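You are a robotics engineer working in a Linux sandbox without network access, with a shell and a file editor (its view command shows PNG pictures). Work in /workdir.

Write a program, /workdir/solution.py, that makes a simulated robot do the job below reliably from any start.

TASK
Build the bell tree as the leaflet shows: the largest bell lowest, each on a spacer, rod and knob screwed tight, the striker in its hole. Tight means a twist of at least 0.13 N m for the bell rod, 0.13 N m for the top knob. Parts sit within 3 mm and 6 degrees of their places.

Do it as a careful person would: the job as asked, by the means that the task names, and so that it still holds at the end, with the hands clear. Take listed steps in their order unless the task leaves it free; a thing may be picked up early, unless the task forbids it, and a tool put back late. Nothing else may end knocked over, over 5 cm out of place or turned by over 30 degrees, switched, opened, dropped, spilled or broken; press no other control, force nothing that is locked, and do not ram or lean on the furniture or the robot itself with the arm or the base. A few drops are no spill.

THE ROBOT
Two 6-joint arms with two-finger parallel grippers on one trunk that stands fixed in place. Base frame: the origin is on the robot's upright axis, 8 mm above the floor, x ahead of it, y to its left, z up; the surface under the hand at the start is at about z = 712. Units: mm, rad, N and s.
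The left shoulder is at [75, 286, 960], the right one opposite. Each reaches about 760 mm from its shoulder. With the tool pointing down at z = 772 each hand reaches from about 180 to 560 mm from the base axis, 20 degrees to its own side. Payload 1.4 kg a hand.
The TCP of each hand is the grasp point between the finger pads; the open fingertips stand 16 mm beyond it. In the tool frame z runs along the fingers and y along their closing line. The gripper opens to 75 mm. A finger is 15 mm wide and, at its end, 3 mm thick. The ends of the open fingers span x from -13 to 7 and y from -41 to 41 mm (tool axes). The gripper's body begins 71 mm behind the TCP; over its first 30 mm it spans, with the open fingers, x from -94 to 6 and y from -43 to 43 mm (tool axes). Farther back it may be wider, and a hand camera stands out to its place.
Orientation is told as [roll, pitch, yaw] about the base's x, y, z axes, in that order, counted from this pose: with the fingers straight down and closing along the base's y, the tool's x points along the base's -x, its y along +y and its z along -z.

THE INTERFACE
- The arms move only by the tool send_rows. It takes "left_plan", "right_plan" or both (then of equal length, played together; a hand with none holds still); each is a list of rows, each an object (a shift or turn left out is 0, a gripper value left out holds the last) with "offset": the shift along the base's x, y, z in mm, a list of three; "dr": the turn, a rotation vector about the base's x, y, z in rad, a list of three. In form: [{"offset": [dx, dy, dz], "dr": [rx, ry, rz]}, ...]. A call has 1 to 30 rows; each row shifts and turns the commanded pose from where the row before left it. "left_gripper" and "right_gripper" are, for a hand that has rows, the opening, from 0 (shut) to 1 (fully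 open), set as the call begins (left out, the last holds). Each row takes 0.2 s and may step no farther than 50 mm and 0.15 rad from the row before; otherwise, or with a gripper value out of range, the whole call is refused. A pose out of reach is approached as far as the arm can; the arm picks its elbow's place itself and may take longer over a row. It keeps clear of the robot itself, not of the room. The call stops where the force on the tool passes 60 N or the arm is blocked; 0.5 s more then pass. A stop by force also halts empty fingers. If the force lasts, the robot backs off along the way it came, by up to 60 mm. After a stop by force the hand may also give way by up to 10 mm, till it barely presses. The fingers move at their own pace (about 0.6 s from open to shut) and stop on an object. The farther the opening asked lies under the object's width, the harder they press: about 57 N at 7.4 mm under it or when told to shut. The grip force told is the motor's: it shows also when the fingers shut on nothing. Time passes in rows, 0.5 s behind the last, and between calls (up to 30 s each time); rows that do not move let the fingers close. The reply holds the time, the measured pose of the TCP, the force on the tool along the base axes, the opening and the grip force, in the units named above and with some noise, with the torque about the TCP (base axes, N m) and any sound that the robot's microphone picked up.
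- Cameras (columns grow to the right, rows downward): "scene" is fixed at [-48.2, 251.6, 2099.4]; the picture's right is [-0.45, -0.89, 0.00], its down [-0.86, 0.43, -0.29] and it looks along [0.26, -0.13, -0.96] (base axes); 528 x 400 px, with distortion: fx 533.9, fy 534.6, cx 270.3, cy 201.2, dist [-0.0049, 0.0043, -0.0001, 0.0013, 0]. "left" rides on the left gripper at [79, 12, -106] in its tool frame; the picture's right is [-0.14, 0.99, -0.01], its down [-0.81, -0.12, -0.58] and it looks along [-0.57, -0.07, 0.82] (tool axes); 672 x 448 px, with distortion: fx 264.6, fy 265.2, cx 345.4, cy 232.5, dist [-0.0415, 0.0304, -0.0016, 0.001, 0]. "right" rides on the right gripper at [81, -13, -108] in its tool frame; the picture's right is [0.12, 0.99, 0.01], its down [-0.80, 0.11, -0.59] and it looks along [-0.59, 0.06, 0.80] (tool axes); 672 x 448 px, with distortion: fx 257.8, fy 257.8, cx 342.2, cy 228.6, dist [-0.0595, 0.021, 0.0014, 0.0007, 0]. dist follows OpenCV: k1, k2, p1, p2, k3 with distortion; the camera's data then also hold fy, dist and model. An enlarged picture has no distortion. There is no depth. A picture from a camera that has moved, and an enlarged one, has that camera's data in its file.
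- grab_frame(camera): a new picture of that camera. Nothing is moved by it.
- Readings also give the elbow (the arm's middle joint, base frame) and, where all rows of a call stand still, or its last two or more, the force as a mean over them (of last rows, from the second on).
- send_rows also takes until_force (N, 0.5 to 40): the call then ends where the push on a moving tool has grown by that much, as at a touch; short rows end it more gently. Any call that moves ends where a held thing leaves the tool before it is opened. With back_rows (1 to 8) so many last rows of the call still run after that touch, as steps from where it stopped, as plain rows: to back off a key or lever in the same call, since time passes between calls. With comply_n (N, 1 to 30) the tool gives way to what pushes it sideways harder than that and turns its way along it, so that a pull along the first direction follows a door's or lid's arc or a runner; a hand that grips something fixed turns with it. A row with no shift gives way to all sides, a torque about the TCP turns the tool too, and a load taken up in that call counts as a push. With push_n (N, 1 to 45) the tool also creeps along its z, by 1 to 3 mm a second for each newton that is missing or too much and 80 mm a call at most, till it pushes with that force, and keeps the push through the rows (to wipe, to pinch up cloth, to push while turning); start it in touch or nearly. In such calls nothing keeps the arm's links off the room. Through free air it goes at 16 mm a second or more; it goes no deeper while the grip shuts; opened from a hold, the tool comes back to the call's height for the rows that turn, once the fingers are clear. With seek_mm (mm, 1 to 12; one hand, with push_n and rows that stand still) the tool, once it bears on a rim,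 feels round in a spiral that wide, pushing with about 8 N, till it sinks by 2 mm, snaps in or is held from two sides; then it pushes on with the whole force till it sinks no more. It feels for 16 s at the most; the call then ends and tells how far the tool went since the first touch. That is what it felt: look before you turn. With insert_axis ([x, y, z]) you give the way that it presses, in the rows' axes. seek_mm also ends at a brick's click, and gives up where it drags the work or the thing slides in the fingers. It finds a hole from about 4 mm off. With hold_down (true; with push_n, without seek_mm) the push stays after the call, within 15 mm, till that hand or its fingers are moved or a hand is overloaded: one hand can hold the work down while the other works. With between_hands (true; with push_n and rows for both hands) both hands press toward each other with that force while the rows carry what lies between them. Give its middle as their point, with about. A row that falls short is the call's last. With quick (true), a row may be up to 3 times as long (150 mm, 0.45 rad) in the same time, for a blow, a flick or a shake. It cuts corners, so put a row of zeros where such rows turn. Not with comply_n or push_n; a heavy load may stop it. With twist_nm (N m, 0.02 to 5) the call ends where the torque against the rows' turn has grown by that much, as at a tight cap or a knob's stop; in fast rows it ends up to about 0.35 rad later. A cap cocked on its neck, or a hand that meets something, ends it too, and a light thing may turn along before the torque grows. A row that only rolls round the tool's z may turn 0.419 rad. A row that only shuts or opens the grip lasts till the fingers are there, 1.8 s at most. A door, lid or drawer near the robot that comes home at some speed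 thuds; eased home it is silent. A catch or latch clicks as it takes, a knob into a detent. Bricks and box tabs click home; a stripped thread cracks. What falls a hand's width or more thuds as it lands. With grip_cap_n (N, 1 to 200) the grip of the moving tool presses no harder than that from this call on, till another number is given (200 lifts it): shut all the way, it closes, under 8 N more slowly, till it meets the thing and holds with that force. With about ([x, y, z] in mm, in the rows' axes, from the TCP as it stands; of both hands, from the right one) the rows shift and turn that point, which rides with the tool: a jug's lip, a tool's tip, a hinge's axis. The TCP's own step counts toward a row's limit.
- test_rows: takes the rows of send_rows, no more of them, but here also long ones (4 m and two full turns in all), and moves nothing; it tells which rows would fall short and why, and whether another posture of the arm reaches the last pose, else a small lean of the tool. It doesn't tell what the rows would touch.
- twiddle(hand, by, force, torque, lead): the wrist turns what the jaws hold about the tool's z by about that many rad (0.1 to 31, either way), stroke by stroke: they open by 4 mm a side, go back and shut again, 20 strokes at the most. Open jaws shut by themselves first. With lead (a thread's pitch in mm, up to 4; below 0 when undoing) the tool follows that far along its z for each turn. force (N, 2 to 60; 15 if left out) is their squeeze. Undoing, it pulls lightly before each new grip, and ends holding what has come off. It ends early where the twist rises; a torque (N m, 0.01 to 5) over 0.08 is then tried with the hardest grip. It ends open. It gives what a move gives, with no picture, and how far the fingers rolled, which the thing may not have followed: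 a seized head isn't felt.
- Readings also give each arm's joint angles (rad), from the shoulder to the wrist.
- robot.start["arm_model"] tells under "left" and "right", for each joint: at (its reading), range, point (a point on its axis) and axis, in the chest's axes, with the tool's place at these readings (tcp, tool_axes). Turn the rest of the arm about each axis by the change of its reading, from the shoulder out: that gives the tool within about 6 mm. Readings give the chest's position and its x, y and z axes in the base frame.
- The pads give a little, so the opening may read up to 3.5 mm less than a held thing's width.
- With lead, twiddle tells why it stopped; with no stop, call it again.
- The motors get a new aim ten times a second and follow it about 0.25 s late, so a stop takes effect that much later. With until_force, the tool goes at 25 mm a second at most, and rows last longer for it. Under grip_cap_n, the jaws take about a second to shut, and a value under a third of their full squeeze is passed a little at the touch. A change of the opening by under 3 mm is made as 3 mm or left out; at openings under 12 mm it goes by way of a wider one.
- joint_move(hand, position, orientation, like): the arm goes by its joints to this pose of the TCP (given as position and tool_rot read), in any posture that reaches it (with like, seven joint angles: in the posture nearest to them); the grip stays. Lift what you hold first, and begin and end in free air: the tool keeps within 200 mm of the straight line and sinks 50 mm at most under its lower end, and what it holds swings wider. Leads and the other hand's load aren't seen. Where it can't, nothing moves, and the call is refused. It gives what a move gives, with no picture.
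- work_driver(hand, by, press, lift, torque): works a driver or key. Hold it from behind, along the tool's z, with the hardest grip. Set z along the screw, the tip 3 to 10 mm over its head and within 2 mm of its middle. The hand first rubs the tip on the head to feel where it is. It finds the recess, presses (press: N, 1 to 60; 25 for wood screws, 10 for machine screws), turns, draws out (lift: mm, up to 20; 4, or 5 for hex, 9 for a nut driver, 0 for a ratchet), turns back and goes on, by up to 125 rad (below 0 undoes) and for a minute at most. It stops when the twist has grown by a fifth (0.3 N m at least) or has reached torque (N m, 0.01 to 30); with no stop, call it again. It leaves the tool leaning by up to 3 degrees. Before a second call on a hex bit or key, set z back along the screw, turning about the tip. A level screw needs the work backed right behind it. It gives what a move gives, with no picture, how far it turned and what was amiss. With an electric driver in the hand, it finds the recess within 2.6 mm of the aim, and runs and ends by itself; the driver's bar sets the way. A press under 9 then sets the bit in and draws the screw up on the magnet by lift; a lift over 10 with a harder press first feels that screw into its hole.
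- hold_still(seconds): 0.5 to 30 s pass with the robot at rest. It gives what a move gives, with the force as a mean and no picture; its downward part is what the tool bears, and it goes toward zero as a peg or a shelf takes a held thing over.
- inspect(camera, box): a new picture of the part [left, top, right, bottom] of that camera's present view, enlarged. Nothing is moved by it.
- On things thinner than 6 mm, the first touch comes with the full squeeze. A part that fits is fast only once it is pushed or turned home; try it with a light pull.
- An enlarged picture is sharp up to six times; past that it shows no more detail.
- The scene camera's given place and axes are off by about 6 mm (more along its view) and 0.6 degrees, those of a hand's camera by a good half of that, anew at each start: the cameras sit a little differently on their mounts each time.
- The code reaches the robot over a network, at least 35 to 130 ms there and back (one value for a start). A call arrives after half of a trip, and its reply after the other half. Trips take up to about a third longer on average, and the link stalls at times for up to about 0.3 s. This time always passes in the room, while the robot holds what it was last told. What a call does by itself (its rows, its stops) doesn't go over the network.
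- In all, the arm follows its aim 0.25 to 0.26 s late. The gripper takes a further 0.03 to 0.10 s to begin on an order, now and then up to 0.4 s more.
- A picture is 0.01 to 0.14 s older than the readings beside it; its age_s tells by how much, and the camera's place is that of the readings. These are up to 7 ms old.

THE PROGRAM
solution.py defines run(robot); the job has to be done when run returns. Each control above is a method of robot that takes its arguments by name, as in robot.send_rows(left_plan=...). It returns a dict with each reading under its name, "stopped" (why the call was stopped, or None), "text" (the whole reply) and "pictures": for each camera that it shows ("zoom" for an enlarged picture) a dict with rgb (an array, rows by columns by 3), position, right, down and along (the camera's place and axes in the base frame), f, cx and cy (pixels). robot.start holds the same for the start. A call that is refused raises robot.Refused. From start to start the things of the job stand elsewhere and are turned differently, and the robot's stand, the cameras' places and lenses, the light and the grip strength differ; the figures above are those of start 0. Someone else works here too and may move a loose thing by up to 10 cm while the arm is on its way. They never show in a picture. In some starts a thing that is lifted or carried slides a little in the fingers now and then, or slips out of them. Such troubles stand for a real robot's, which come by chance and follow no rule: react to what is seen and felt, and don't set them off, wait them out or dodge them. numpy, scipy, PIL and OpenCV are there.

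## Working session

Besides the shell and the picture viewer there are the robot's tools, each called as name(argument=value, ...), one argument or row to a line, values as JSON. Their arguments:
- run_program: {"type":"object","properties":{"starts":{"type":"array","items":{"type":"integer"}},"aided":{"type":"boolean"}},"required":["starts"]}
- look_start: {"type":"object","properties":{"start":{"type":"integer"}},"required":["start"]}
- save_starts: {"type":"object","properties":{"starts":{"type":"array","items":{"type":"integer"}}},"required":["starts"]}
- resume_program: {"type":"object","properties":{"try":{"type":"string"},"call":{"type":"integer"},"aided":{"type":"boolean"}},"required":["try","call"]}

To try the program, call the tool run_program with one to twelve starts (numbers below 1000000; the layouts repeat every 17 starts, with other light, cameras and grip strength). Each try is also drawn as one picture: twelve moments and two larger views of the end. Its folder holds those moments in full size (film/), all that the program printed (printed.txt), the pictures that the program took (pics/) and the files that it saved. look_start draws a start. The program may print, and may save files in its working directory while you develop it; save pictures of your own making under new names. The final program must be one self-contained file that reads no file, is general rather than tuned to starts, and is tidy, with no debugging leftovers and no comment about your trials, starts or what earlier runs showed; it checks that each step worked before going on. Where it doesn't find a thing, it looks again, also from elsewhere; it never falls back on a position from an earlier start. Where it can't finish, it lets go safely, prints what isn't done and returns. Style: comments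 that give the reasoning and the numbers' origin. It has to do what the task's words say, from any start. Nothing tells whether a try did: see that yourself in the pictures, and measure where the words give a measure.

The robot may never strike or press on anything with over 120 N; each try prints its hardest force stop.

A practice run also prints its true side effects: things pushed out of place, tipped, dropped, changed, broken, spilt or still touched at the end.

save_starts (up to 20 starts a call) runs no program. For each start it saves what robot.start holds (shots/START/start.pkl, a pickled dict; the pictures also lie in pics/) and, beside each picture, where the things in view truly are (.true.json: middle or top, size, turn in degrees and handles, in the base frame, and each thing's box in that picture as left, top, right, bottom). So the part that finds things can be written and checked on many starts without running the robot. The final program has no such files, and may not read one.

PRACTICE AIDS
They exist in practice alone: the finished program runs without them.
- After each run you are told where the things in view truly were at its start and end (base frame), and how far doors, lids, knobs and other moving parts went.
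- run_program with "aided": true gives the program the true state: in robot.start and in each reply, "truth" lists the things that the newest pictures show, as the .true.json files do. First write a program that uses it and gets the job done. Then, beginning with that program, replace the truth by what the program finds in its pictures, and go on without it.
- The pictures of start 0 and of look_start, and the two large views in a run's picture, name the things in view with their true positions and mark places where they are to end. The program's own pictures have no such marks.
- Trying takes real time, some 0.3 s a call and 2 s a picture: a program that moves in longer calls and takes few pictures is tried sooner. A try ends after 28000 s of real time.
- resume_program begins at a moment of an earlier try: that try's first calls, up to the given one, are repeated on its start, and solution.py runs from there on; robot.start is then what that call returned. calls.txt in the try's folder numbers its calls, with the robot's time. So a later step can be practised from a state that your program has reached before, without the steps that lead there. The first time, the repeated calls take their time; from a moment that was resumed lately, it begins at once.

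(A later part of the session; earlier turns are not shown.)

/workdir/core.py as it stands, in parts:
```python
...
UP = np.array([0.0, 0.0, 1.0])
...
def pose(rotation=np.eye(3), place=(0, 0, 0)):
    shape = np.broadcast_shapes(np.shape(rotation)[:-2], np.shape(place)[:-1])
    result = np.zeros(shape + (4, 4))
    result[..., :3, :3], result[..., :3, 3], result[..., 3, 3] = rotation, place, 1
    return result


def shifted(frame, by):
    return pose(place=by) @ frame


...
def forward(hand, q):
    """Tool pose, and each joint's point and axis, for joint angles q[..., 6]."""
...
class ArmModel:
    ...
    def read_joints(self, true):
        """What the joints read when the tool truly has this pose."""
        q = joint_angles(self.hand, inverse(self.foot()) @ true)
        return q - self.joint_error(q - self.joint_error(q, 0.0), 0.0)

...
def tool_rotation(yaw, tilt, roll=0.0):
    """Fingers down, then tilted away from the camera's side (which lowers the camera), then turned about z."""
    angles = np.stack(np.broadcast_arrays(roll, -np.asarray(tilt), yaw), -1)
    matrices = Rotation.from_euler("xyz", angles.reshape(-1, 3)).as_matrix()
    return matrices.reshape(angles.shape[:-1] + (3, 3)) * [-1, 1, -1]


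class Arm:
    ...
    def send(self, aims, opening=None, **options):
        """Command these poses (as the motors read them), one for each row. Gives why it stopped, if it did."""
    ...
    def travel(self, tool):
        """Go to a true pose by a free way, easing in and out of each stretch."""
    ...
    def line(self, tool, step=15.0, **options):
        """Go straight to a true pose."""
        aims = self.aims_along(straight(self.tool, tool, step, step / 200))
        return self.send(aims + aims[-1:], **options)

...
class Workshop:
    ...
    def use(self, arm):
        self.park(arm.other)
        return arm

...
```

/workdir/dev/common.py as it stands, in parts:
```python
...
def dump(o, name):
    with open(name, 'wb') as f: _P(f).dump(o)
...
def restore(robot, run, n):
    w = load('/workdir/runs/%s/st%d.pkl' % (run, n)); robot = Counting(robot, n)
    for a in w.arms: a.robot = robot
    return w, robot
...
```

```bash
cd /workdir && cat src/e_survey.py src/f_arm.py
```

```text
# ----------------------------------------------------------------- obstacles

class Slab:
    """A block: the pose of its top's middle (y along its length), its half sizes and its depth under the top."""

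    def __init__(self, frame, half, depth=100.0):
        self.frame, self.half, self.depth = frame, np.array(half, float), depth

    @classmethod
    def spanning(cls, xs, ys, zs):
        return cls(pose(place=(np.mean(xs), np.mean(ys), zs[1])), (np.ptp(xs) / 2, np.ptp(ys) / 2), np.ptp(zs))

    @property
    def top(self):
        return self.frame[2, 3]

    def local(self, points):
        return (points - self.frame[:3, 3]) @ self.frame[:3, :3]

    def beyond(self, points):
        """How far points lie outside the rectangle, seen from above (below 0 within it)."""
        return (np.abs(self.local(points)[..., :2]) - self.half).max(-1)

    def distance(self, points):
        x, y, z = np.moveaxis(np.abs(self.local(points) + UP * self.depth / 2) - np.r_[self.half, self.depth / 2], -1, 0)
        outside = np.sqrt(np.maximum(x, 0) ** 2 + np.maximum(y, 0) ** 2 + np.maximum(z, 0) ** 2)
        return outside + np.minimum(np.maximum(np.maximum(x, y), z), 0)


class Room:
    """All that the arms have to keep off."""

    NEAR = 70.0     # distances beyond this are of no interest

    def __init__(self):
        self.beam = Slab.spanning((-100, 160), (-425, 425), (812, 893))     # the robot's own, under its shoulders
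        # Until the table has been looked at, the arms stay above all that may stand there and well within the walls.
        self.unknown = [Slab.spanning((380, 900), (-900, 900), (0, 965)), Slab.spanning((0, 900), (-900, 900), (0, 860))]
        self.walls = [Slab.spanning((-500, 900), ys, (0, 2000)) for ys in ((-900, -485), (620, 900))]
        self.table = self.mat = self.base = self.battens = self.leaflet = None
        self.things = []

    def distance(self, points, ignore=()):
        gaps = np.full(len(points), self.NEAR)
        for slab in (self.beam, self.table, self.mat, self.base, self.battens, self.leaflet, *self.walls, *self.unknown):
            if slab is not None:
                gaps = np.minimum(gaps, slab.distance(points))
        things = [thing for thing in self.things if thing not in ignore]
        for thing, apart in zip(things, cdist(np.reshape([thing.middle for thing in things], (-1, 3)), points)):
            near = np.nonzero(apart < np.hypot(thing.radius, thing.height / 2) + gaps)[0]
            if len(near):
                gaps[near] = np.minimum(gaps[near], thing.distance(points[near]))
        return gaps


# ------------------------------------------------------- survey of the table
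# Each picture is sorted by colour into mat, table and things. A spot holds a thing if nearly all the pictures that
# show it agree, which drops the leaflet's drawings, the floor and the arms.

TABLE_HEIGHT, MAT_THICKNESS = 712.0, 14.0


def colour_masks(views):
    """For each picture of one camera, masks of the green mat and of what is neither mat nor table."""
    logs = [np.log(cv2.GaussianBlur(view.rgb.astype(np.float32), (0, 0), 0.8) + 8) for view in views]
    upper = np.vstack([log[:len(log) // 2:4, ::4].reshape(-1, 3) for log in logs])     # the half that looks down
    upper = upper[upper.max(1) < np.log(258)]
    white = np.median(upper[upper.sum(1) > np.percentile(upper.sum(1), 85)] @ (np.eye(3) - 1 / 3), axis=0)
    mat_green = np.percentile((upper - white) @ [-1, 1, 0], 82)
    masks = []
    for log in logs:
        greenish, yellowish, light = (log - white) @ [-1, 1, 0], (log - white) @ [0.5, 0.5, -1], log.mean(2)
        ground = cv2.medianBlur((40 * light).astype(np.uint8), 91) / 40
        coloured = (greenish < -0.13) | (greenish > 2 * mat_green + 0.05) | (yellowish > 0.27) | (yellowish < -0.17)
        mat = ~coloured & (greenish > 0.55 * mat_green)
        masks.append((mat, coloured | (light < ground - np.where(mat, 0.75, 0.3))))
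    return masks


def agreement(views, masks, area, cell):
    """A grid of points on a slab's top, and for each the share of the pictures whose mask covers it."""
    # The projection is smooth: it is worked out for every eighth cell and interpolated between them.
    axes = [8 * cell * np.arange(-count, count + 1) for count in np.ceil(area.half / (8 * cell))]
    points = apply(area.frame, np.stack(np.meshgrid(*axes, [0], indexing="ij"), -1)[:, :, 0])

    def fine(values):
        return cv2.resize(values.astype(np.float32), None, fx=8, fy=8)[4:-4, 4:-4]

    votes = 0
    for view, mask in zip(views, masks):
        free = ~gripper_mask(view, 2)
        free[[0, -1]] = free[:, [0, -1]] = False
        steepness = unit(view.place - points)[..., 2] ** 3      # flat views show a thing's neighbours over it
        votes += sample(np.float32(np.dstack([mask & free, free])), fine(view.project(points))) * fine(steepness)[..., None]
    return fine(points).astype(float), votes[..., 0] / np.maximum(votes[..., 1], 0.6)


def mat_slab(views, masks, heights):
    """The largest green patch, at the height where the pictures agree best on its outline."""
    found = []
    for z in heights:
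        points, share = agreement(views, masks, Slab.spanning((100, 750), (-550, 650), (0, z)), 3)
        patch = cv2.morphologyEx(np.uint8(share > 0.5), cv2.MORPH_OPEN, np.ones((7, 7)))
        for outline in cv2.findContours(patch, cv2.RETR_EXTERNAL, cv2.CHAIN_APPROX_NONE)[0]:
            column, row = outline[:, 0].T
            if len(row) > 400:
                found.append((np.hypot(*np.gradient(share))[row, column].mean(), z, points[row, column, :2]))
    if not found:
        raise Trouble("the mat is not in the pictures")
    _, z, outline = max(found, key=lambda item: item[0])
    middle, size, degrees = cv2.minAreaRect(np.float32(outline))
    yaw = (np.radians(degrees + 90 * (size[0] > size[1])) + np.pi / 2) % np.pi - np.pi / 2
    return Slab(pose(turn(UP * yaw), (*middle, z)), np.sort(size) / 2)


def base_middle(views, masks, mat):
    """The wooden base is by far the largest thing on the mat, and lies square to it."""
    points, share = agreement(views, masks, Slab(shifted(mat.frame, 12 * UP), mat.half), 2)
    cover = cv2.GaussianBlur(cv2.blur(share, (85, 53)), (0, 0), 3)
    return points.reshape(-1, 3)[cover.argmax()]


def lumps(views, masks, room):
    """Middles and rough radii of what lies on the mat and on the table around it."""
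    found = []
    for height in (8, 8 - MAT_THICKNESS):
        points, share = agreement(views, masks, Slab(shifted(room.mat.frame, height * UP), room.mat.half + 190), 2)
        local = room.leaflet.local(points)
        allowed = (local[..., 2] > 5) | (np.abs(local[..., 1]) > room.leaflet.half[1] - 25)
        allowed &= (room.table.beyond(points) < 0) & (room.battens.beyond(points) > 0)
        solid = ndimage.binary_closing(allowed & (cv2.GaussianBlur(share, (0, 0), 0.7) > 0.58), iterations=2)
        depth = 2 * cv2.distanceTransform(np.uint8(allowed & ndimage.binary_fill_holes(solid)), cv2.DIST_L2, 5)
        smooth = cv2.GaussianBlur(depth, (0, 0), 1.2)
        peaks = (smooth > 2.8) & (smooth == cv2.dilate(smooth, np.ones((5, 5))))
        peaks &= np.sign(height) * room.mat.beyond(points) < 12
        found += zip(points[peaks], depth[peaks])
    kept = []
    for middle, radius in sorted(found, key=lambda lump: -lump[1]):
        if all(norm((middle - other)[:2]) > size + 8 for other, size in kept):
            kept.append((middle, radius))
    return kept


def leaflet_slab(points, mat):
    """The leaflet leans behind the mat. Nearly all the spots of the calibration are on its print."""
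    points = points[(points[:, 2] > mat.top + 15) & (np.abs(mat.local(points)[:, 0] - 300) < 200)]
    on_it = norm(points - np.median(points, axis=0)) < 250
    for tolerance in (40, 20, 10, 5, 5):
        middle = points[on_it].mean(0)
        normal = np.linalg.svd(points[on_it] - middle, full_matrices=False)[2][2]
        on_it = (np.abs((points - middle) @ normal) < tolerance) & (norm(points - middle) < 350)
    normal *= -np.sign(normal[0])
    along = unit(np.cross(normal, UP))
    axes = np.column_stack([np.cross(along, normal), along, normal])
    local = (points[on_it] - middle) @ axes
    return Slab(pose(axes, middle + axes @ ((local.min(0) + local.max(0)) / 2 * [1, 1, 0])), np.ptp(local, axis=0)[:2] / 2 + 40)


# ----------------------------------------------------------- the arms' moves

def finger_balls():
    """Balls (x, y from the pad, z, radius) that fill a finger, small and close together toward its tip."""
    levels, backs, thicknesses = np.array(FINGER_SECTIONS[::-1], float).T
    balls = []
    for z in (14.4, 10, 5, -1, -8, -17, -27, -38, -49, -61):
        back, r = np.interp(z, levels, backs), np.interp(z, levels, thicknesses) / 2
        count = int(np.ceil((FINGER_FRONT - back) / (1.5 * r + 3))) + (z > 12)
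        balls += [(x, r, z, r) for x in np.linspace(FINGER_FRONT - r, back + r, count)]
    return np.array(balls)


FINGER_BALLS = finger_balls()
BODY_BALLS = np.array([(x, y, -70, 14) for x in np.linspace(-82, -6, 5) for y in np.linspace(-36, 36, 5)]
                      + [(-46, 0, z, 36) for z in range(-100, -190, -22)] + [(-82, 0, -92, 18)])
CAMERA_RADIUS = 20.0
JOINT_LEVER = np.array([450, 450, 380, 240, 180, 110])      # mm that the hand's far corners move for a radian
FREE_WAY = 14.0             # room kept on the way: the soft joints trail and sag by up to a centimetre
ROW_SHIFT, ROW_TURN = 45.0, 0.14    # a little under the limits of a row
FULL_OPENING = 75.0


def tool_rotation(yaw, tilt, roll=0.0):
    """Fingers down, then tilted away from the camera's side (which lowers the camera), then turned about z."""
    angles = np.stack(np.broadcast_arrays(roll, -np.asarray(tilt), yaw), -1)
    matrices = Rotation.from_euler("xyz", angles.reshape(-1, 3)).as_matrix()
    return matrices.reshape(angles.shape[:-1] + (3, 3)) * [-1, 1, -1]


class Arm:
    """One arm, moved and read in true poses."""

    def __init__(self, robot, hand, room):
        self.robot, self.hand, self.room = robot, hand, room
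        self.side = 1 if hand == "left" else -1
        self.model = ArmModel(hand, robot.start)
        self.lens = robot.start["pictures"][hand]
        self.random = np.random.default_rng(0)
        self.other = self.load = None       # the other arm; the held thing, in tool axes
        self.joints, self.play = np.zeros(6), 0.0
        self.read(robot.start)
        self.aim = self.reading

    def read(self, reply):
        roll, pitch, yaw = reply[self.hand + "_tool_rot"]
        self.reading = pose(tool_rotation(yaw, -pitch, roll), reply[self.hand + "_position"])
        self.follow(joint_angles(self.hand, self.reading))
        self.opening = reply[self.hand + "_opening"]
        self.force = np.array(reply[self.hand + "_contact_force"])
        self.moment = np.array(reply[self.hand + "_moment"])

    def follow(self, joints):
        self.play = np.clip(self.play + (joints[0] - self.joints[0]) / SWING_PLAY, -1, 1)
        self.joints = joints

    @property
    def tool(self):
        return self.model.true_pose(self.joints, self.play)

    def send(self, aims, opening=None, **options):
        """Command these poses (as the motors read them), one for each row. Gives why it stopped, if it did."""
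        if opening is not None:
            options[self.hand + "_gripper"] = float(np.clip(opening / FULL_OPENING, 0, 1))
        rows = []
        for aim in aims:
            for step in straight(self.aim, aim, ROW_SHIFT, ROW_TURN):
                rows.append({"offset": (step[:3, 3] - self.aim[:3, 3]).tolist(),
                             "dr": turn_vector(step[:3, :3] @ self.aim[:3, :3].T).tolist()})
                self.aim = step
        for first in range(0, len(rows), 30):
            self.reply = self.robot.send_rows(**{self.hand + "_plan": rows[first:first + 30]}, **options)
            self.read(self.reply)
            short = [line for line in self.reply["text"].splitlines() if "out of reach" in line or "commanded pose" in line]
            if self.reply["stopped"] or short:      # the next rows then count from where the hand has got to
                self.aim = self.reading
                return self.reply["stopped"] or short[0]
        return None

    def balls(self, joints, opening, load=None):
        """Middles [pose, ball, 3] and radii of balls that fill the arm, its camera and its load."""
        tool, points, axes = forward(self.hand, joints + self.model.joint_error(joints, 0.0))
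        camera = apply(self.model.mount(), [0, 0, -8])
        rows = [FINGER_BALLS * [1, side, 1, 1] + [0, side * opening / 2, 0, 0] for side in (-1, 1)]
        rows += [BODY_BALLS, [(*camera, CAMERA_RADIUS)], np.linspace((*camera, 8), (-13, 0, -120, 8), 8)]
        if load is not None:
            count = int(load.height / 10)
            rows += [np.linspace((*load.foot, 7), (*load.top, 7), count), [(*(load.foot + 10 * load.axis), load.radius + 1)]]
        rows = np.vstack(rows)
        links = np.concatenate([np.linspace(points[:, 2], points[:, 3], 7, axis=1),      # forearm; the wrist's motor
                                np.linspace(points[:, 3], points[:, 4], 3, axis=1) - 62 * axes[:, 4, None]], 1)
        middles = np.concatenate([apply(tool, rows[:, :3]), links], 1)
        return apply(self.model.foot(), middles), np.r_[rows[:, 3], [45.0] * links.shape[1]]

    def bulk(self):
        """Middles of balls of 60 mm radius that hold the whole arm, for the other one to keep off."""
        tool, points, axes = forward(self.hand, self.joints)
        hand = apply(tool, [(-15, 0, -30), (-50, 0, -65), (-44, 0, -115), (45, 0, -105)])
        return np.vstack([hand, points[4], points[4] - 50 * axes[4], np.linspace(points[1], points[2], 6),
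                          np.linspace(points[2], points[3], 6)])

    def clearance(self, joints, opening=None, ignore=(), load=None):
        """For each row of joint angles, the least distance between the arm and anything else."""
        middles, radii = self.balls(np.atleast_2d(joints), self.opening if opening is None else opening, load)
        flat = middles.reshape(-1, 3)
        gaps = np.minimum(self.room.distance(flat, ignore), cdist(flat, self.other.bulk()).min(1) - 60)
        return (gaps.reshape(len(middles), -1) - radii).min(1)

    def way_to(self, goal, detour=0):
        """Corners of a free way through joint space: two trees grow toward each other, then corners are cut."""
        margin = min(FREE_WAY, *(self.clearance([self.joints, goal], load=self.load) - 1))

        def free_part(start, end):
            way = np.linspace(start, end, int(norm((end - start) * JOINT_LEVER) / 14) + 2)
            good = (self.clearance(way, load=self.load) >= margin) & (self.wrist_reach(way) > 60)
            return way[:max(1, len(way) if good.all() else good.argmin() - 1)]

        trees = [[[self.joints]], [[goal]]]
        for attempt in range(detour, 400):
            spread = min(attempt, 15) * 15 / JOINT_LEVER
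            via = self.joints + self.random.random() * (goal - self.joints) + spread * self.random.normal(size=6)
            via = np.clip(via, JOINT_RANGE[0] + 0.03, JOINT_RANGE[1] - 0.03) if attempt else via
            for tree in trees:
                branch = min(tree, key=lambda b: norm((b[-1] - via) * JOINT_LEVER))
                tree.append(branch + [free_part(branch[-1], via)[-1]])
            if np.allclose(trees[0][-1][-1], trees[1][-1][-1]):
                corners, way = trees[0][-1] + trees[1][-1][-2::-1], [0]
                while way[-1] < len(corners) - 1:
                    way.append(next((k for k in range(len(corners) - 1, way[-1] + 1, -1)
                                     if np.allclose(free_part(corners[way[-1]], corners[k])[-1], corners[k])), way[-1] + 1))
                return [corners[k] for k in way]
        raise Trouble(f"the {self.hand} arm finds no free way")

    def wrist_reach(self, joints):
        """How far the wrist is out from the swing axis; close to it a pose no longer tells the swing."""
        _, points, axes = forward(self.hand, joints)
        return np.sum((points[..., 4, :] - points[..., 0, :]) * np.cross(axes[..., 1, :], UP), -1)

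    def reachable(self, tools):
        """Joint angles for true tool poses, and the room that these leave to the ends of their ranges."""
        joints = self.model.read_joints(tools)
        straight_elbow = joint_angles(self.hand, inverse(self.model.foot()) @ tools)[..., 2] < ELBOW_CRANK + 0.01
        return joints, np.where(straight_elbow | (self.wrist_reach(joints) < 90), -1, joint_room(joints))

    def travel(self, tool):
        """Go to a true pose by a free way, easing in and out of each stretch."""
        goal = self.model.read_joints(tool)
        for attempt in range(4):
            corners, aims = self.way_to(goal, detour=3 * attempt), []
            for start, end in zip(corners, corners[1:]):
                count = int(norm((end - start) * np.maximum(JOINT_LEVER, 260)) / 30) + 2
                share = (1 - np.cos(np.linspace(0, np.pi, count + 1)[1:, None])) / 2
                joints = np.clip(start + share * (end - start), JOINT_RANGE[0] + 0.02, JOINT_RANGE[1] - 0.02)
                aims += list(forward(self.hand, joints)[0])
                self.follow(start)
            stopped = self.send(aims + aims[-1:])
            if not stopped:
                return
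            if self.reply["stopped"]:
                break
        raise Trouble(f"the {self.hand} arm did not get there: {stopped}")

    def aims_along(self, tools):
        return list(forward(self.hand, self.model.read_joints(np.array(tools)))[0])

    def line(self, tool, step=15.0, **options):
        """Go straight to a true pose."""
        aims = self.aims_along(straight(self.tool, tool, step, step / 200))
        return self.send(aims + aims[-1:], **options)

    def set_opening(self, opening, **options):
        self.send([self.aim] * 4, opening, **options)

    # The hand's camera.

    def outlook(self, tool=None):
        """The geometry of a picture taken now, or from this tool pose, without taking it."""
        view = View(self.lens)
        view.tool, view.opening = self.tool if tool is None else tool, self.opening
        view.frame = view.tool @ self.model.mount()
        return view

    def taken(self, picture):
        view = View(picture)
        self.follow(joint_angles(self.hand, view.frame @ inverse(self.model.told_mount)))
        self.model.register(view, self.play)
        view.opening = self.opening
        return view

    def picture(self):
        return self.taken(self.robot.grab_frame(camera=self.hand)["pictures"][self.hand])

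    def zoom(self, points, margin):
        """An enlarged picture that holds these points and so many mm around them; up to six times it is sharp."""
        view, points = self.outlook(), np.atleast_2d(points)
        around = view.project(points[:, None] + margin * np.vstack([np.eye(3), -np.eye(3), unit(box_corners(*[(-1, 1)] * 3))]))
        low, high = np.clip(around.min((0, 1)), 0, view.size), np.clip(around.max((0, 1)), 0, view.size)
        size = view.size * np.clip(((high - low) / view.size).max(), 1 / 6, 1)
        corner = np.clip((low + high - size) / 2, 0, view.size - size)
        box = np.r_[corner, corner + size].tolist()
        return self.taken(self.robot.inspect(camera=self.hand, box=box)["pictures"]["zoom"])

    def sees(self, point, margin, tool=None):
        """Whether a point and so many mm around it are in the picture, clear of the fingers and the furniture."""
        view = self.outlook(tool)
        pixel, spare = view.project(point), margin * view.pixels_per_mm(point)
        fingertips = view.project(apply(view.tool, FINGER_END))
        sight = np.linspace(view.place, point + 60 * unit(view.place - point), 40)
        return bool(view.inside(pixel, spare) and view.local(point)[2] > 60 and pixel[1] + spare < fingertips[1]
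                    and self.room.distance(sight).min() > 3 and cdist(sight, self.other.bulk()).min() > 60)

    def viewpoint(self, point, slopes, distances, unlike=()):
        """A free tool pose, near the present one, from which the camera sees a point clear of the fingers. slopes
        is the range of the angle to the upright; unlike lists directions from which it has been seen already."""
        count, view = 1500, self.outlook()
        slope, around = self.random.uniform(*slopes, count), self.random.uniform(0, 2 * np.pi, count)
        toward = np.column_stack([np.sin(slope) * np.cos(around), np.sin(slope) * np.sin(around), np.cos(slope)])
        sight = view.rays([view.size * [0.5, 0.24]])[0] @ view.tool[:3, :3]
        rotations = (turn(toward * self.random.uniform(-np.pi, np.pi, (count, 1)))
                     @ turn(unit(np.cross(toward, sight)) * angle(sight, -toward)[:, None]))
        eyes = point + toward * self.random.uniform(*distances, (count, 1))
        tools = pose(rotations, eyes - rotations @ self.model.mount()[:3, 3])
        joints, room = self.reachable(tools)
        good = room > 0.08
        for direction in unlike:
            good &= angle(toward, direction) > 0.5
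        order = np.nonzero(good)[0][np.argsort(norm((joints[good] - self.joints) * JOINT_LEVER))]
        for some in np.array_split(order, len(order) // 20 + 1) if len(order) else ():
            for k in some[self.clearance(joints[some], load=self.load) > FREE_WAY + 4]:
                if self.sees(point, 10, tools[k]):
                    return tools[k]
        return None
```

```bash
cd /workdir && cat src/g_find.py dev/common.py dev/e1.py dev/e2.py tools/build.sh tools/off.py tools/mont.py; ls runs runs/016_start13 | head -60
```

```text
# ---------------------------------------------------------- finding the parts

# Poses of the left hand (x, y, z, then yaw, tilt and roll in degrees; mirrored for the right one) from which the
# whole table is seen, and in which every joint takes angles far enough apart to tell its error from the others'.
SURVEY_POSES = [(290, 480, 1010, -60, -10, 5), (300, 400, 1010, -40, -10, 20), (340, 330, 1010, -50, -5, 5),
                (240, 220, 1060, -70, 25, 10), (250, 160, 1010, -70, -5, 20), (450, -20, 1010, -20, 35, 20),
                (300, -50, 1010, -10, 35, -25), (400, -80, 1060, 40, -10, -25), (240, 20, 1010, 60, -10, -20),
                (350, 190, 1010, 60, -10, -15), (320, 210, 1060, 80, 0, -15), (450, 210, 1010, 10, 40, -20),
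                (290, 270, 1010, 40, -5, -10), (280, 330, 1060, 40, 10, -10), (300, 360, 1010, 80, 0, -10),
                (290, 450, 1010, 10, 15, -15), (400, 380, 1010, -15, 5, -5)]
LOOSE_SHAPES = BELLS + [SPACER, KNOB, ROD, HOLDER]
BASE_HALF, BASE_HEIGHT = np.array([50.0, 85.0]), 24.0
BATTENS = BASE_HALF + 11        # the base is wedged between four low battens


def calibrate_on_parts(models, leeway, things, close_ups, on_mat):
    """Second stage, from the close-ups: each part is at one place, and those that stand on the mat are upright
    and on one level. This levels the whole picture of the table. Gives the parts' scale and the mat's height."""
    scale = np.median([thing.scale for thing in things if thing.shape in BELLS])
    rows = []
    for k, (thing, views) in enumerate(zip(things, close_ups)):
        sized = Thing(thing.shape, thing.foot, thing.axis, scale)
        for view in views:
            seen = refine(search([sized], [view], sized.foot, 5, 0)[0], [view], sized, (20, 20, 0.2, 1e-4), pivot=10)
            if seen.match > GOOD_MATCH and thing.shape in (SPACER, *BELLS):
                seen = seen.carried(inverse(view.frame))
                rows.append((k, HANDS.index(view.hand), view.joints, view.play, seen.middle, seen.axis, seen.height))
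    index, side, joints, play, middles, axes, heights = map(np.array, zip(*rows))
    before, level = np.r_[models["left"].errors, models["right"].errors], np.array(on_mat)[index]

    def errors(state):
        return (before + leeway @ state[:len(before)]).reshape(2, -1)

    def misses(state):
        frames = np.zeros((len(index), 4, 4))
        for k, (hand, own) in enumerate(zip(HANDS, errors(state))):
            frames[side == k] = models[hand].true_pose(joints[side == k], play[side == k], own) @ models[hand].mount(own)
        reach = (frames[:, :3, :3] @ middles[..., None])[..., 0] * (1 + state[-2] / 100)
        off = frames[:, :3, 3] + reach - state[len(before):-2].reshape(-1, 3)[index]
        off -= 0.6 * unit(reach) * np.sum(off * unit(reach), 1, keepdims=True)      # the depth is known less well
        lean = (frames[:, :3, :3] @ axes[..., None])[level, :2, 0]
        feet = state[len(before) + 2:-2:3][index] - heights / 2
        return np.r_[state[:len(before)] / 4, off.ravel() / 0.5, lean.ravel() / 0.01, (feet[level] - state[-1]) / 0.5]

    first = np.r_[0 * before, np.ravel([thing.middle for thing in things]), 0, TABLE_HEIGHT + MAT_THICKNESS]
    state = least_squares(misses, least_squares(misses, first, max_nfev=4).x, loss="cauchy", f_scale=2, max_nfev=12).x
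    for hand, own in zip(HANDS, errors(state)):
        models[hand].errors = own
    return scale * (1 + state[-2] / 100), state[-1]


class Workshop:
    """Both arms, and what they know of the table."""

    def __init__(self, robot):
        self.room = Room()
        self.arms = [Arm(robot, hand, self.room) for hand in HANDS]
        self.arms[0].other, self.arms[1].other = self.arms[::-1]
        self.models = {arm.hand: arm.model for arm in self.arms}
        self.scale = 0.96

    def park(self, arm):
        """Out of the other arm's way, with the camera facing the light table and wall."""
        rest = pose(tool_rotation(0.6 * arm.side, 0.4), (300, 370 * arm.side, 1040))
        if norm(arm.tool[:3, 3] - rest[:3, 3]) > 40:
            arm.travel(rest)

    def use(self, arm):
        self.park(arm.other)
        return arm

    def arms_by_nearness(self, point):
        return sorted(self.arms, key=lambda arm: norm(point - ARM_FOOT[arm.hand]))

    def find_fingertips(self, arm):
        """Measure where the camera sits against the fingertips; a wide and a narrow opening give the depth."""
        for yaw, tilt in ((0.6, 0.4), (0.9, 0.6), (0.2, 0.7), (0.4, 0.2)):
            arm.travel(pose(tool_rotation(yaw * arm.side, tilt), (310, 360 * arm.side, 1040)))
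            sightings = []
            for opening in (FULL_OPENING, 19):
                arm.set_opening(opening)
                for side in (-1, 1):
                    tip = finger_end(side, arm.opening)
                    sightings.append((tip, find_finger_end(arm.zoom(apply(arm.tool, tip), 5), side)))
            if all(sight is not None for _, sight in sightings) and arm.model.fit_mount(sightings) < 0.6:
                return
            arm.model.mount_shift = np.zeros(3)
        raise Trouble(f"the {arm.hand} camera does not show its fingertips clearly")

    def overview(self):
        """Pictures of the whole table from both hands, with their masks of mat and things."""
        views, masks = [], []
        for arm in self.arms:
            self.use(arm).set_opening(2)       # shut fingers hide the least
            own = []
            for x, y, z, yaw, tilt, roll in SURVEY_POSES:
                tool = pose(tool_rotation(*np.radians([arm.side * yaw, tilt, arm.side * roll])), (x, arm.side * y, z))
                joints, room = arm.reachable(tool)
                if room > 0 and arm.clearance(joints)[0] > FREE_WAY:
                    arm.travel(tool)
                    own.append(arm.picture())
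            views += own
            masks += colour_masks(own)
        return views, *zip(*masks)

    def place_furniture(self, views, mat_masks, thing_masks, points, heights):
        room = self.room
        room.mat = mat_slab(views, mat_masks, heights)
        room.leaflet = leaflet_slab(points, room.mat)
        # The table begins some 60 mm before the mat; walls stand 220 mm or more beyond its ends.
        room.table = Slab(room.mat.frame @ pose(place=(150, 0, -MAT_THICKNESS)), room.mat.half + [205, 200])
        room.walls = [Slab(room.mat.frame @ pose(place=(0, side * (room.mat.half[1] + 390), 1000)), (900, 200), 1500)
                      for side in (-1, 1)]
        room.battens = Slab(pose(room.mat.frame[:3, :3], base_middle(views, thing_masks, room.mat)), self.scale * BATTENS)

    def first_survey(self):
        """Calibrate the arms, and find the furniture and the parts."""
        room = self.room
        for arm in self.arms:
            x, y, z = arm.tool[:3, 3]
            arm.line(pose(tool_rotation(0, 0.3), (min(x, 350), y, max(z, 1010))), step=30)
        for arm in sorted(self.arms, key=lambda arm: -arm.side * arm.tool[1, 3]):
            self.find_fingertips(arm)
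        views, *masks = self.overview()
        points, leeway = calibrate(self.models, views)
        self.place_furniture(views, *masks, points, TABLE_HEIGHT + np.arange(-15, 50, 5))
        spots = self.mark_unknown(lumps(views, masks[1], room))
        close_ups = self.close_ups(spots)
        things = [identify(*spot, seen, LOOSE_SHAPES, self.scale, 0.03) for spot, seen in zip(spots, close_ups)]
        sure = [k for k, thing in enumerate(things) if thing is not None]
        on_mat = [things[k].axis[2] > 0.996 and room.mat.beyond(things[k].foot) < -5 for k in sure]
        if sum(on_mat) < 4 or not any(things[k].shape in BELLS for k in sure):
            raise Trouble("too few parts are recognised on the mat")
        before = np.array([view.frame for view in views])
        self.scale, height = calibrate_on_parts(self.models, leeway, [things[k] for k in sure],
                                                [close_ups[k] for k in sure], on_mat)
        for view in itertools.chain(views, *close_ups):
            self.models[view.hand].correct(view)
        change = np.mean([view.frame for view in views] @ inverse(before), axis=0)
        self.place_furniture(views, *masks, apply(change, points), [height])
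        self.take_stock([(apply(change, middle), radius) for middle, radius in spots], close_ups)
        self.find_base()

    def mark_unknown(self, spots):
        """Any small lump may be the foot of the rod, 200 mm tall, till it has been looked at."""
        self.room.unknown = [Slab(pose(place=middle + 205 * UP), (20, 20), 300) for middle, radius in spots if radius < 19]
        return spots

    def take_stock(self, spots, close_ups):
        """Name the lumps. What is no part of the set stays an obstacle."""
        room, unknown = self.room, []
        for (middle, radius), views in zip(spots, close_ups):
            thing = identify(middle, radius, views, LOOSE_SHAPES, self.scale, 1e-4, self.hiders())
            if thing is None:
                unknown.append(Slab(pose(place=middle + 10 * UP), (radius, radius)))
            elif all(norm(thing.middle - other.middle) > 10 for other in room.things):
                room.things.append(thing)
                if thing.shape is HOLDER:
                    room.things.append(Thing(STRIKER, [*thing.foot[:2], room.mat.top], UP, self.scale))
        room.unknown = [slab for slab in unknown if all(slab.distance(thing.middle) > thing.radius for thing in room.things)]

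    def find_base(self):
        """The stud sits 10 mm left of the base's middle, the striker's hole 65 mm right of it."""
        room = self.room
        top = np.r_[room.battens.frame[:2, 3], room.mat.top + self.scale * BASE_HEIGHT]
        room.base = Slab(pose(room.mat.frame[:3, :3], top), self.scale * BASE_HALF + 2)
        self.stud, self.hole = (Thing(shape, apply(room.base.frame, self.scale * np.array(place)), UP, self.scale)
                                for shape, place in ((STUD, (0, 10, 0)), (HOLE, (0, -65, -1))))
        for thing in (self.stud, self.hole):
            if not any(self.locate(thing, self.close_ups([(thing.middle, 10)])[0], 14, 5, 0.002) for _ in range(3)):
                raise Trouble(f"the {thing.shape.name} is not to be seen on the base")
        room.things.append(self.stud)

    def hiders(self, thing=None):
        """What may hide a thing's edges. The mat is taken a little low, so as not to hide what stands on it."""
        found = [Slab(shifted(slab.frame, -4 * UP), slab.half) for slab in (self.room.mat, self.room.base) if slab]
        if thing is not None:
            found += [other for other in self.room.things if other is not thing and other.distance(thing.middle) < 150]
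            found += [arm.load.carried(arm.tool) for arm in self.arms if arm.load is not None]
        return found

    def locate(self, thing, views, reach, rise, lean=0.05, pivot=None):
        """Correct a known thing's pose from pictures; tells whether it is there. It may be off by up to reach
        sideways and rise in height, and by about `lean` in its direction."""
        pivot, others = thing.height / 2 if pivot is None else pivot, self.hiders(thing)
        found = best_fit(thing, views, reach, rise, lean, pivot, others)
        if found.match > GOOD_MATCH:
            thing.foot, thing.axis = found.foot, found.axis
        thing.match = found.match
        return found.match > GOOD_MATCH

    def close_ups(self, spots, count=2, slopes=(0.1, 0.7), arm=None):
        """For each spot (middle and radius), enlarged pictures from different sides."""
        views = [[] for _ in spots]
        nearest = [arm or self.arms_by_nearness(middle)[0] for middle, _ in spots]
        for k in sorted(range(len(spots)), key=lambda k: spots[k][0][1]):
            arm = self.use(nearest[k])
            for _ in range(count - len(views[k])):
                seen = [view.place - spots[k][0] for view in views[k]]
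                tool = arm.viewpoint(spots[k][0], slopes, (200, 340), seen)
                if tool is None:
                    tool = arm.viewpoint(spots[k][0], (0, 1.2), (160, 450), seen)
                if tool is None:
                    break
                arm.travel(tool)
                for j, (middle, radius) in enumerate(spots):
                    toward = arm.outlook().place - middle
                    if j == k or (nearest[j] is arm and len(views[j]) < count and norm(toward) < 380
                                  and slopes[0] < angle(toward, UP) < slopes[1] and arm.sees(middle, radius + 8)
                                  and all(angle(toward, view.place - middle) > 0.5 for view in views[j])):
                        views[j].append(arm.zoom(middle, radius + 15))
        return views


import pickle, time, copy
np.set_printoptions(precision=2, suppress=True, linewidth=200)
def _getstate(self): return {k: v for k, v in self.__dict__.items() if k not in ('tones', 'robot', 'reply')}
View.__getstate__ = Arm.__getstate__ = _getstate
_CL = [View, Arm, ArmModel, Slab, Room, Thing, Workshop] + ([Builder] if 'Builder' in globals() else [])
def _shapes(): return {v.name: v for v in list(globals().values()) + BELLS if isinstance(v, Shape)}
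class _P(pickle.Pickler):
    def persistent_id(self, o):
        if isinstance(o, Shape): return 's' + o.name
        if isinstance(o, type) and o in _CL: return 'c' + o.__name__
class _U(pickle.Unpickler):
    def persistent_load(self, i): return _shapes()[i[1:]] if i[0] == 's' else globals()[i[1:]]
def dump(o, name):
    with open(name, 'wb') as f: _P(f).dump(o)
def load(name): return _U(open(name, 'rb')).load()
class Counting:
    """counts calls so that a state dump can be matched with a resume point"""
    def __init__(s, robot, n=0): s.r, s.n, s.start, s.Refused, s.t0 = robot, n, robot.start, robot.Refused, time.time()
    def __getattr__(s, name):
        def f(**k):
            s.n += 1; r = getattr(s.r, name)(**k)
            x = [l for l in r['text'].split('\n') if not l.startswith(('left_', 'right_', 'chest', 'time_s', 'truth', 'hardest', 'stops so'))]
            if x and name not in ('inspect', 'grab_frame'): print('   #%d' % s.n, ' | '.join(x)[:260])
            if 'truth' in r: s.truth = r['truth']
            return r
        return f
def keep(w):
    n = w.arms[0].robot.n; dump(w, 'st%d.pkl' % n); print('== state', n, 't %.0f' % (time.time() - w.arms[0].robot.t0))
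def restore(robot, run, n):
    w = load('/workdir/runs/%s/st%d.pkl' % (run, n)); robot = Counting(robot, n)
    for a in w.arms: a.robot = robot
    return w, robot
def show(t, z=0): return '%s %.2f %s %.1f' % (t.shape.name[:6], t.match, (t.foot - UP * z).round(1).tolist(), np.degrees(angle(t.axis, UP)))
def run(robot):
    robot=Counting(robot); w=Workshop(robot); w.first_survey(); keep(w)
    print(w.scale,w.room.mat.top,len(w.room.unknown),'; '.join(show(t,w.room.mat.top) for t in w.room.things+[w.hole]))
    a=w.use(w.arms[1]); a.travel(pose(tool_rotation(.4,.4),(430,-80,980)))
    q0=joint_angles(a.hand,a.aim)
    for d in (10,20,22,24,20,16,12,8,4,0,-4,-20,-20):
        aim=q0+1e-3*d; a.send([forward(a.hand,aim)[0]]*2); print(d,(1e3*(a.joints-q0)).round(1),a.force)
def run(robot):
    now=robot.start; robot.start=pickle.load(open('/workdir/shots/2/start.pkl','rb'))
    w=Workshop(robot); a=w.arms[1]
    for x in w.arms: x.read(now); x.aim=x.reading
    def go(rows):
        t=robot.test_rows(right_plan=rows); print('TEST',t['text'][:400])
        r=robot.send_rows(right_plan=rows); print(r['time_s'],r['right_position'],r['right_joint angles'],r['stopped'],[l for l in r['text'].split('\n') if l.split(':')[0] not in now])
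    go([{'offset':[0,20,0]}]*4)
    go([{'offset':[10,10,-5]}]*4)
    go([{'offset':[0,0,0]}]*6)
    go([{'offset':[10,10,10],'dr':[0,0,.1]}]*4)
#!/bin/bash
cd /workdir; cat src/*.py dev/common.py > core.py
if [ "$1" = final ]; then cat src/*.py > solution.py; elif [ -n "$1" ]; then cat core.py "$@" > solution.py; fi; python3 -m py_compile solution.py core.py
import sys,pickle,glob,time,os; sys.path[:0]=['/workdir','/workdir/tools']
os.system('/workdir/tools/build.sh')
from core import *
from stats import things
from mont import mont
np.set_printoptions(precision=2,suppress=True,linewidth=200)
def draw(v,*ths,others=(),gamma=.7):
    im=np.ascontiguousarray((255*(v.rgb/255.)**gamma).astype('u1')[...,::-1])
    for t in ths:
        for u in v.project(t.edges(v,[o for o in others if o is not t])[0]): cv2.circle(im,tuple(np.int32(np.round(u*8))),8,(255,0,255),-1,cv2.LINE_AA,3)
    return im
import sys, cv2, numpy as np
def mont(files,out,cols=3,w=None):
    ims=[cv2.imread(f) if isinstance(f,str) else f for f in files]
    if w: ims=[cv2.resize(i,(w,int(i.shape[0]*w/i.shape[1])),interpolation=cv2.INTER_AREA if w<i.shape[1] else cv2.INTER_CUBIC) for i in ims]
    H=max(i.shape[0] for i in ims);W=max(i.shape[1] for i in ims)
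    rows=(len(ims)+cols-1)//cols
    o=np.zeros((rows*H,cols*W,3),np.uint8)
    for k,i in enumerate(ims):
        i=i.copy()
        if isinstance(files[k],str): cv2.putText(i,files[k].split('/')[-1][:-4],(3,14),0,0.5,(0,255,255),1)
        o[k//cols*H:k//cols*H+i.shape[0],k%cols*W:k%cols*W+i.shape[1]]=i
    cv2.imwrite(out,o)
if __name__=='__main__':
    mont(sys.argv[4:],sys.argv[1],int(sys.argv[2]),int(sys.argv[3]) or None)
runs:
002_start1
003_start3
006_start13
007_start13
007_start2
008_start13
009_start0
009_start10
009_start15
009_start3
009_start9
010_start2
010_start3
011_start2
012_start2
013_start2
014_start2
015_start2
016_start13

runs/016_start13:
calls.txt
film
film.png
pics
printed.txt
solution.py
st155.pkl
```

View /workdir/start0/pics/000_scene.png

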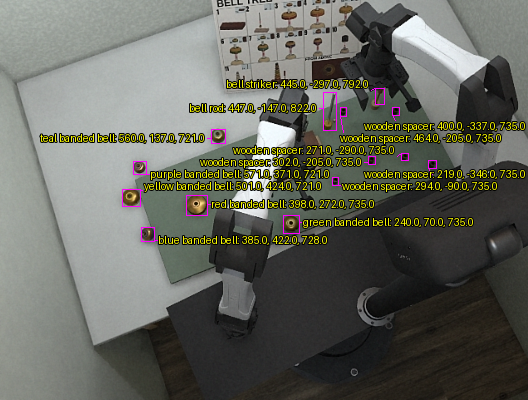

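```bash
cd /workdir && head -c 2500 runs/016_start13/printed.txt | grep -v "joints allow"; grep -v "joints allow" runs/016_start13/printed.txt | tail -18; cat tools/stats.py | head -30; ls runs/016_start13/pics | tail -20; cat shots/13/*.true.json shots/13/pics/*scene*.true.json 2>/dev/null | head -c 2500
```

```text
   #68 right
== state 155 t 282
0.96905222827434 740.6092996150854 0 red be 0.92 [455.4, 254.4, 0.5] 0.5; orange 0.84 [282.4, -28.2, -0.5] 0.4; yellow 0.92 [532.4, 403.2, -4.2] 20.5; green  0.88 [418.5, 402.2, -4.5] 23.1; blue b 0.94 [395.3, 78.4, 0.0] 0.4; teal b 0.82 [602.7, -47.9, -4.1] 21.0; purple 0.89 [637.8, 284.9, -11.5] 0.4; rod 0.90 [511.7, -211.5, 0.6] 0.6; strike 0.76 [535.7, -321.7, -2.9] 0.8; strike 0.00 [535.7, -321.7, 0.0] 0.0; knob 0.81 [321.5, 67.5, -1.7] 0.3; spacer 0.85 [504.9, -250.6, 1.0] 0.5; spacer 0.86 [554.7, -240.6, 1.0] 2.1; spacer 0.81 [282.4, -349.4, 0.5] 0.5; spacer 0.86 [313.7, -101.2, 1.0] 0.9; spacer 0.84 [317.9, -181.5, 0.5] 0.3; spacer 0.84 [349.3, -129.7, 1.0] 0.3; spacer 0.88 [476.7, -352.0, 0.0] 0.6; stud 0.86 [479.3, -27.0, 25.8] 0.0; strike 0.69 [478.2, -99.6, 23.6] 0.0
10 [ 6.8  9.6  8.5  6.9 13.   8.4] [-0.4 -0.3  0.4]
20 [18.1 18.4 17.4 20.  22.1 15.6] [-0.1 -1.3 -0.3]
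22 [18.8 18.7 18.2 22.6 20.2 15.5] [ 0.1 -1.1  0.2]
24 [20.4 19.4 27.2 21.3 20.8 17.6] [-0.7 -1.7 -0.5]
20 [19.1 24.1 12.5 26.2 21.1 17.9] [-0.1  0.5  0.8]
16 [17.1 21.3 17.2 16.7 19.5 16.5] [ 0.   0.6 -0.2]
12 [13.7 19.1  6.2 20.4 18.7 16.5] [-0.6  0.5 -1.3]
8 [10.4 15.9  6.9 11.4 13.6  7.7] [0.4 0.5 0. ]
4 [ 2.7 13.3  2.3 11.5  4.5  2.8] [-0.1 -0.5 -0.1]
0 [ 0.2  0.4  8.6 -4.   1.8  0.8] [-0.4  0.2  0.3]
-4 [-2.4 -0.3 -2.3  0.1  0.1 -0.4] [-0.1  0.7 -0.2]
-20 [-15.8 -13.6 -21.7 -16.6 -13.9 -18.3] [3.7 1.7 1.3]
-20 [-16.1 -13.5 -21.1 -17.4 -14.  -18.7] [ 0.9  0.9 -0.2]
import pickle, json, numpy as np, glob, collections
def things(s):
    th={}
    for c in ('scene','left','right'):
        for t in json.load(open(f'shots/{s}/pics/000_{c}.true.json'))['things']:
            th[(t['name'],tuple(t['centre']))]=t
    return [t for k,t in sorted(th.items())]
if __name__=='__main__':
    S=sorted(int(p.split('/')[-1]) for p in glob.glob('shots/*'))
    for s in (0,17,34,51,3,20,37):
        d=pickle.load(open(f'shots/{s}/start.pkl','rb')); p=d['pictures']['scene']
        print(s,p['position'],p['f'],d['left_position'],'; '.join(f"{t['name'].replace(' banded bell','').replace('wooden ','')} {[int(x) for x in t['centre']]}"+(f" t{t['tilt']}" if t['tilt'] else '') for t in things(s)[:10]))
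    by=collections.defaultdict(list)
    for s in S:
        for t in things(s): by[t['name']].append(t['centre']+t['size']+[t['tilt'],s])
    for n,v in by.items():
        v=np.array(v); print(n,len(v),v.min(0)[:6],v.max(0)[:6],'tilts',[(int(a[7]),int(a[6])) for a in v if a[6]>3])
    for h in ('left','right'):
        F=[];P=[]
        for s in S:
            d=pickle.load(open(f'shots/{s}/start.pkl','rb')); p=d['pictures'][h]
            R=np.array(d['arm_model'][h]['tool_axes']).T
            P.append(list(R.T@(p['position']-d[h+'_position']))+list(R.T@p['along'])+list(R.T@p['right'])+[p['f'],p['dist'][0]])
        P=np.array(P); np.set_printoptions(precision=2,suppress=True,linewidth=200); print(h,P.min(0),P.max(0),sep='\n')
168_zoom.json
168_zoom.png
169_zoom.json
169_zoom.png
171_zoom.json
171_zoom.png
174_zoom.json
174_zoom.png
175_zoom.json
175_zoom.png
177_zoom.json
177_zoom.png
181_zoom.json
181_zoom.png
183_zoom.json
183_zoom.png
185_zoom.json
185_zoom.png
187_zoom.json
187_zoom.png
{"time_s": 0.0, "things": [{"name": "red banded bell", "centre": [448.0, 248.0, 747.0], "size": [56.0, 56.0, 18.0], "yaw": -92.0, "tilt": 0, "foot_top_z": [738.0, 756.0], "box": [160, 213, 188, 240]}, {"name": "wooden spacer", "centre": [266.0, -353.0, 748.0], "size": [16.0, 16.0, 19.0], "yaw": -98.0, "tilt": 0, "foot_top_z": [738.0, 757.0], "box": [470, 292, 481, 303]}, {"name": "orange banded bell", "centre": [271.0, -32.0, 747.0], "size": [52.0, 52.0, 18.0], "yaw": 124.0, "tilt": 0, "foot_top_z": [738.0, 756.0], "box": [300, 290, 327, 317]}, {"name": "wooden spacer", "centre": [304.0, -185.0, 748.0], "size": [16.0, 16.0, 19.0], "yaw": -86.0, "tilt": 0, "foot_top_z": [738.0, 757.0], "box": [384, 278, 394, 289]}, {"name": "yellow banded bell", "centre": [528.0, 398.0, 741.0], "size":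 [49.0, 49.0, 18.0], "yaw": -16.0, "tilt": 21, "foot_top_z": [722.0, 760.0], "box": [97, 186, 118, 207]}, {"name": "wooden spacer", "centre": [336.0, -134.0, 748.0], "size": [16.0, 16.0, 19.0], "yaw": 132.0, "tilt": 0, "foot_top_z": [738.0, 757.0], "box": [357, 264, 366, 274]}, {"name": "green banded bell", "centre": [414.0, 400.0, 742.0], "size": [45.0, 45.0, 18.0], "yaw": -154.0, "tilt": 23, "foot_top_z": [721.0, 762.0], "box": [92, 235, 113, 257]}, {"name": "wooden spacer", "centre": [301.0, -104.0, 748.0], "size": [16.0, 16.0, 19.0], "yaw": -93.0, "tilt": 0, "foot_top_z": [738.0, 757.0], "box": [344, 281, 354, 291]}, {"name": "teal banded bell", "centre": [593.0, -56.0, 740.0], "size": [41.0, 41.0, 18.0], "yaw": -161.0, "tilt": 21, "foot_top_z": [722.0, 758.0], "box": [303, 156, 322, 171]}, {"name": "wooden spacer", "centre": [539.0, -247.0, 748.0], "size": [16.0, 16.0, 19.0], "yaw": -145.0, "tilt": 0, "foot_top_z": [738.0, 757.0], "box": [400, 174, 406, 184]}, {"name": "blue banded bell", "centre": [386.0, 73.0, 747.0], "size": [37.0, 37.0, 18.0], "yaw": -127.0, "tilt": 0, "foot_top_z": [738.0, 756.0], "box": [249, 242, 267, 260]}, {"name": "wooden spacer", "centre": [488.0, -257.0, 748.0], "size": [16.0, 16.0, 19.0], "yaw": 67.0, "tilt": 0, "foot_top_z": [738.0, 757.0], "box": [405, 194, 414, 204]}, {"name": "purple banded bell", "centre": [631.0, 275.0, 734.0], "size": [33.0, 33.0, 18.0], "yaw": -132.0, "tilt": 0, "foot_top_z": [724.0, 743.0], "box": [158, 148, 173, 163]}, {"name": "bell striker", "centre": [517.0, -329.0, 806.0], "size": [14.0, 14.0, 136.0], "yaw": -92.0, "tilt": 2, "foot_top_z": [738.0, 874.0], "box": [439, 153, 463, 186]}, {"name": "bell rod", "centr
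```

View /workdir/runs/016_start13/film.png

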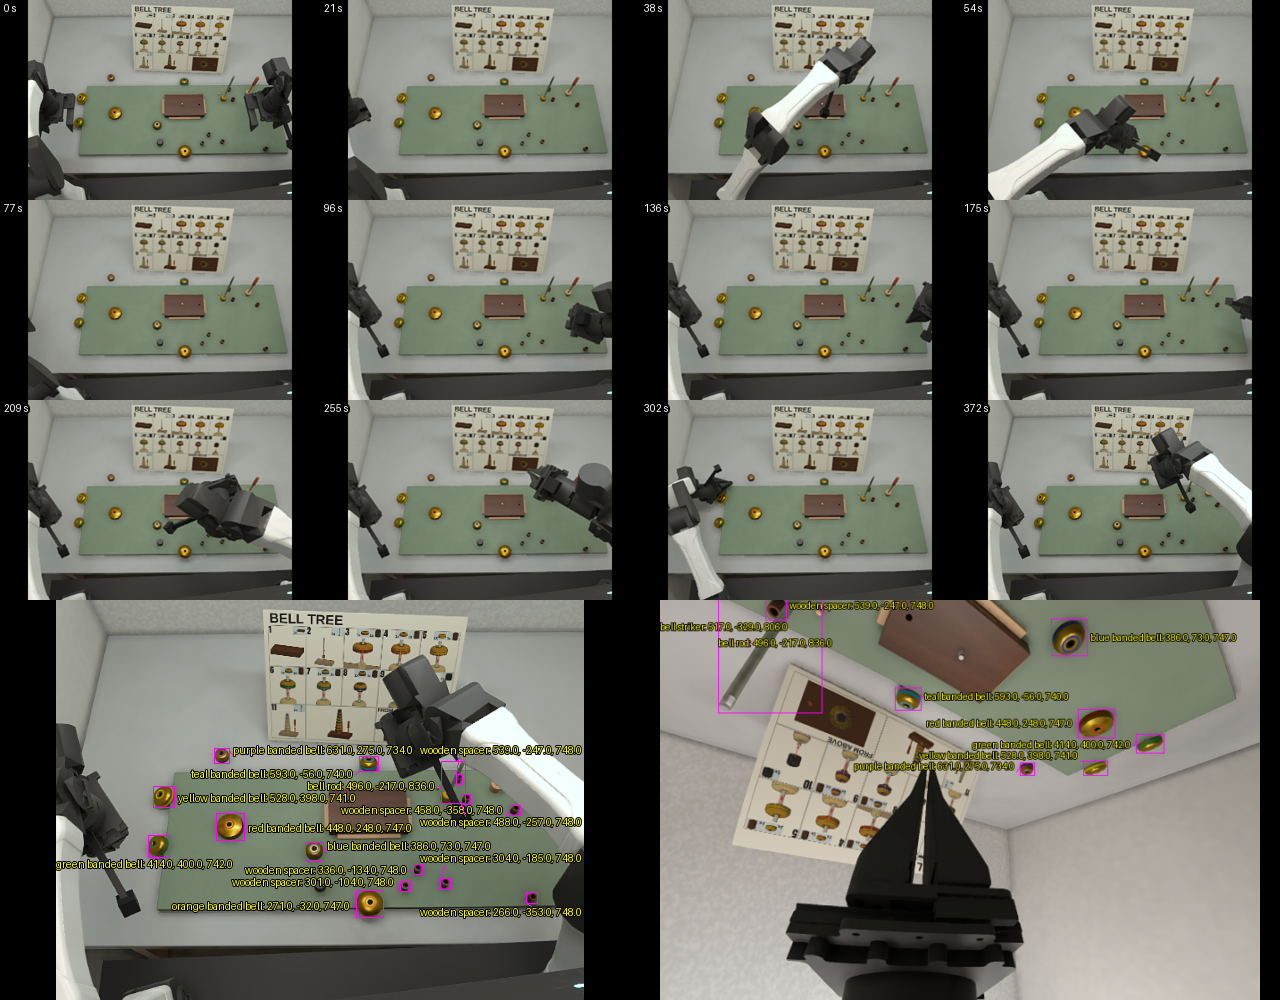

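```bash
cd /workdir && sed -i "s/'hardest', 'stops so'))/'hardest', 'stops so', 'right joints', 'left joints'))/" dev/common.py && cat > dev/e3.py <<'EOF'
def run(robot):
    w,robot=restore(robot,'016_start13',155)
    a=w.use(w.arms[1]); rng=np.random.default_rng(1); log=[]
    def err(T): return (forward(a.hand,a.joints)[0][:3,3]-forward(a.hand,a.model.read_joints(T))[0][:3,3])
    def f(e): return '%.1f,%.1f,%.1f'%tuple(e)
    def go(qs):
        a.send(list(forward(a.hand,np.array(qs))[0])); log.append((np.array(qs),a.joints.copy(),a.force,a.moment))
    for k in range(6):
        T=pose(tool_rotation(.55,.5),np.array([479,-27,975])+rng.normal(0,8,3))
        a.travel(shifted(T,[-30,-30,40])); a.line(T); out=[f(err(T))]
        q=a.model.read_joints(T); aim=q.copy()
        for i in range(4):
            if k<3:
                aim=aim+0.7*(q-a.joints); go([aim]*2)
            else:
                if i: aim=aim+0.7*(q-a.joints)
                go([aim+s*1e-3 for s in (14,-12,10,-9,8,-7,6,-5,4,-3,2,0,0)])
            out.append(f(err(T)))
        out.append('|')
        for i in range(4):
            T2=shifted(T,-4*UP); q2=a.model.read_joints(T2); n=(1,4,12)[k%3]
            go(np.linspace(aim,aim+q2-q,n+1)[1:]); aim=aim+q2-q; q=q2; T=T2; out.append(f(err(T)))
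        print(k,'  '.join(out))
    dump(log,'log.pkl')
EOF
tools/build.sh dev/e3.py
```

```text
(no output)
```

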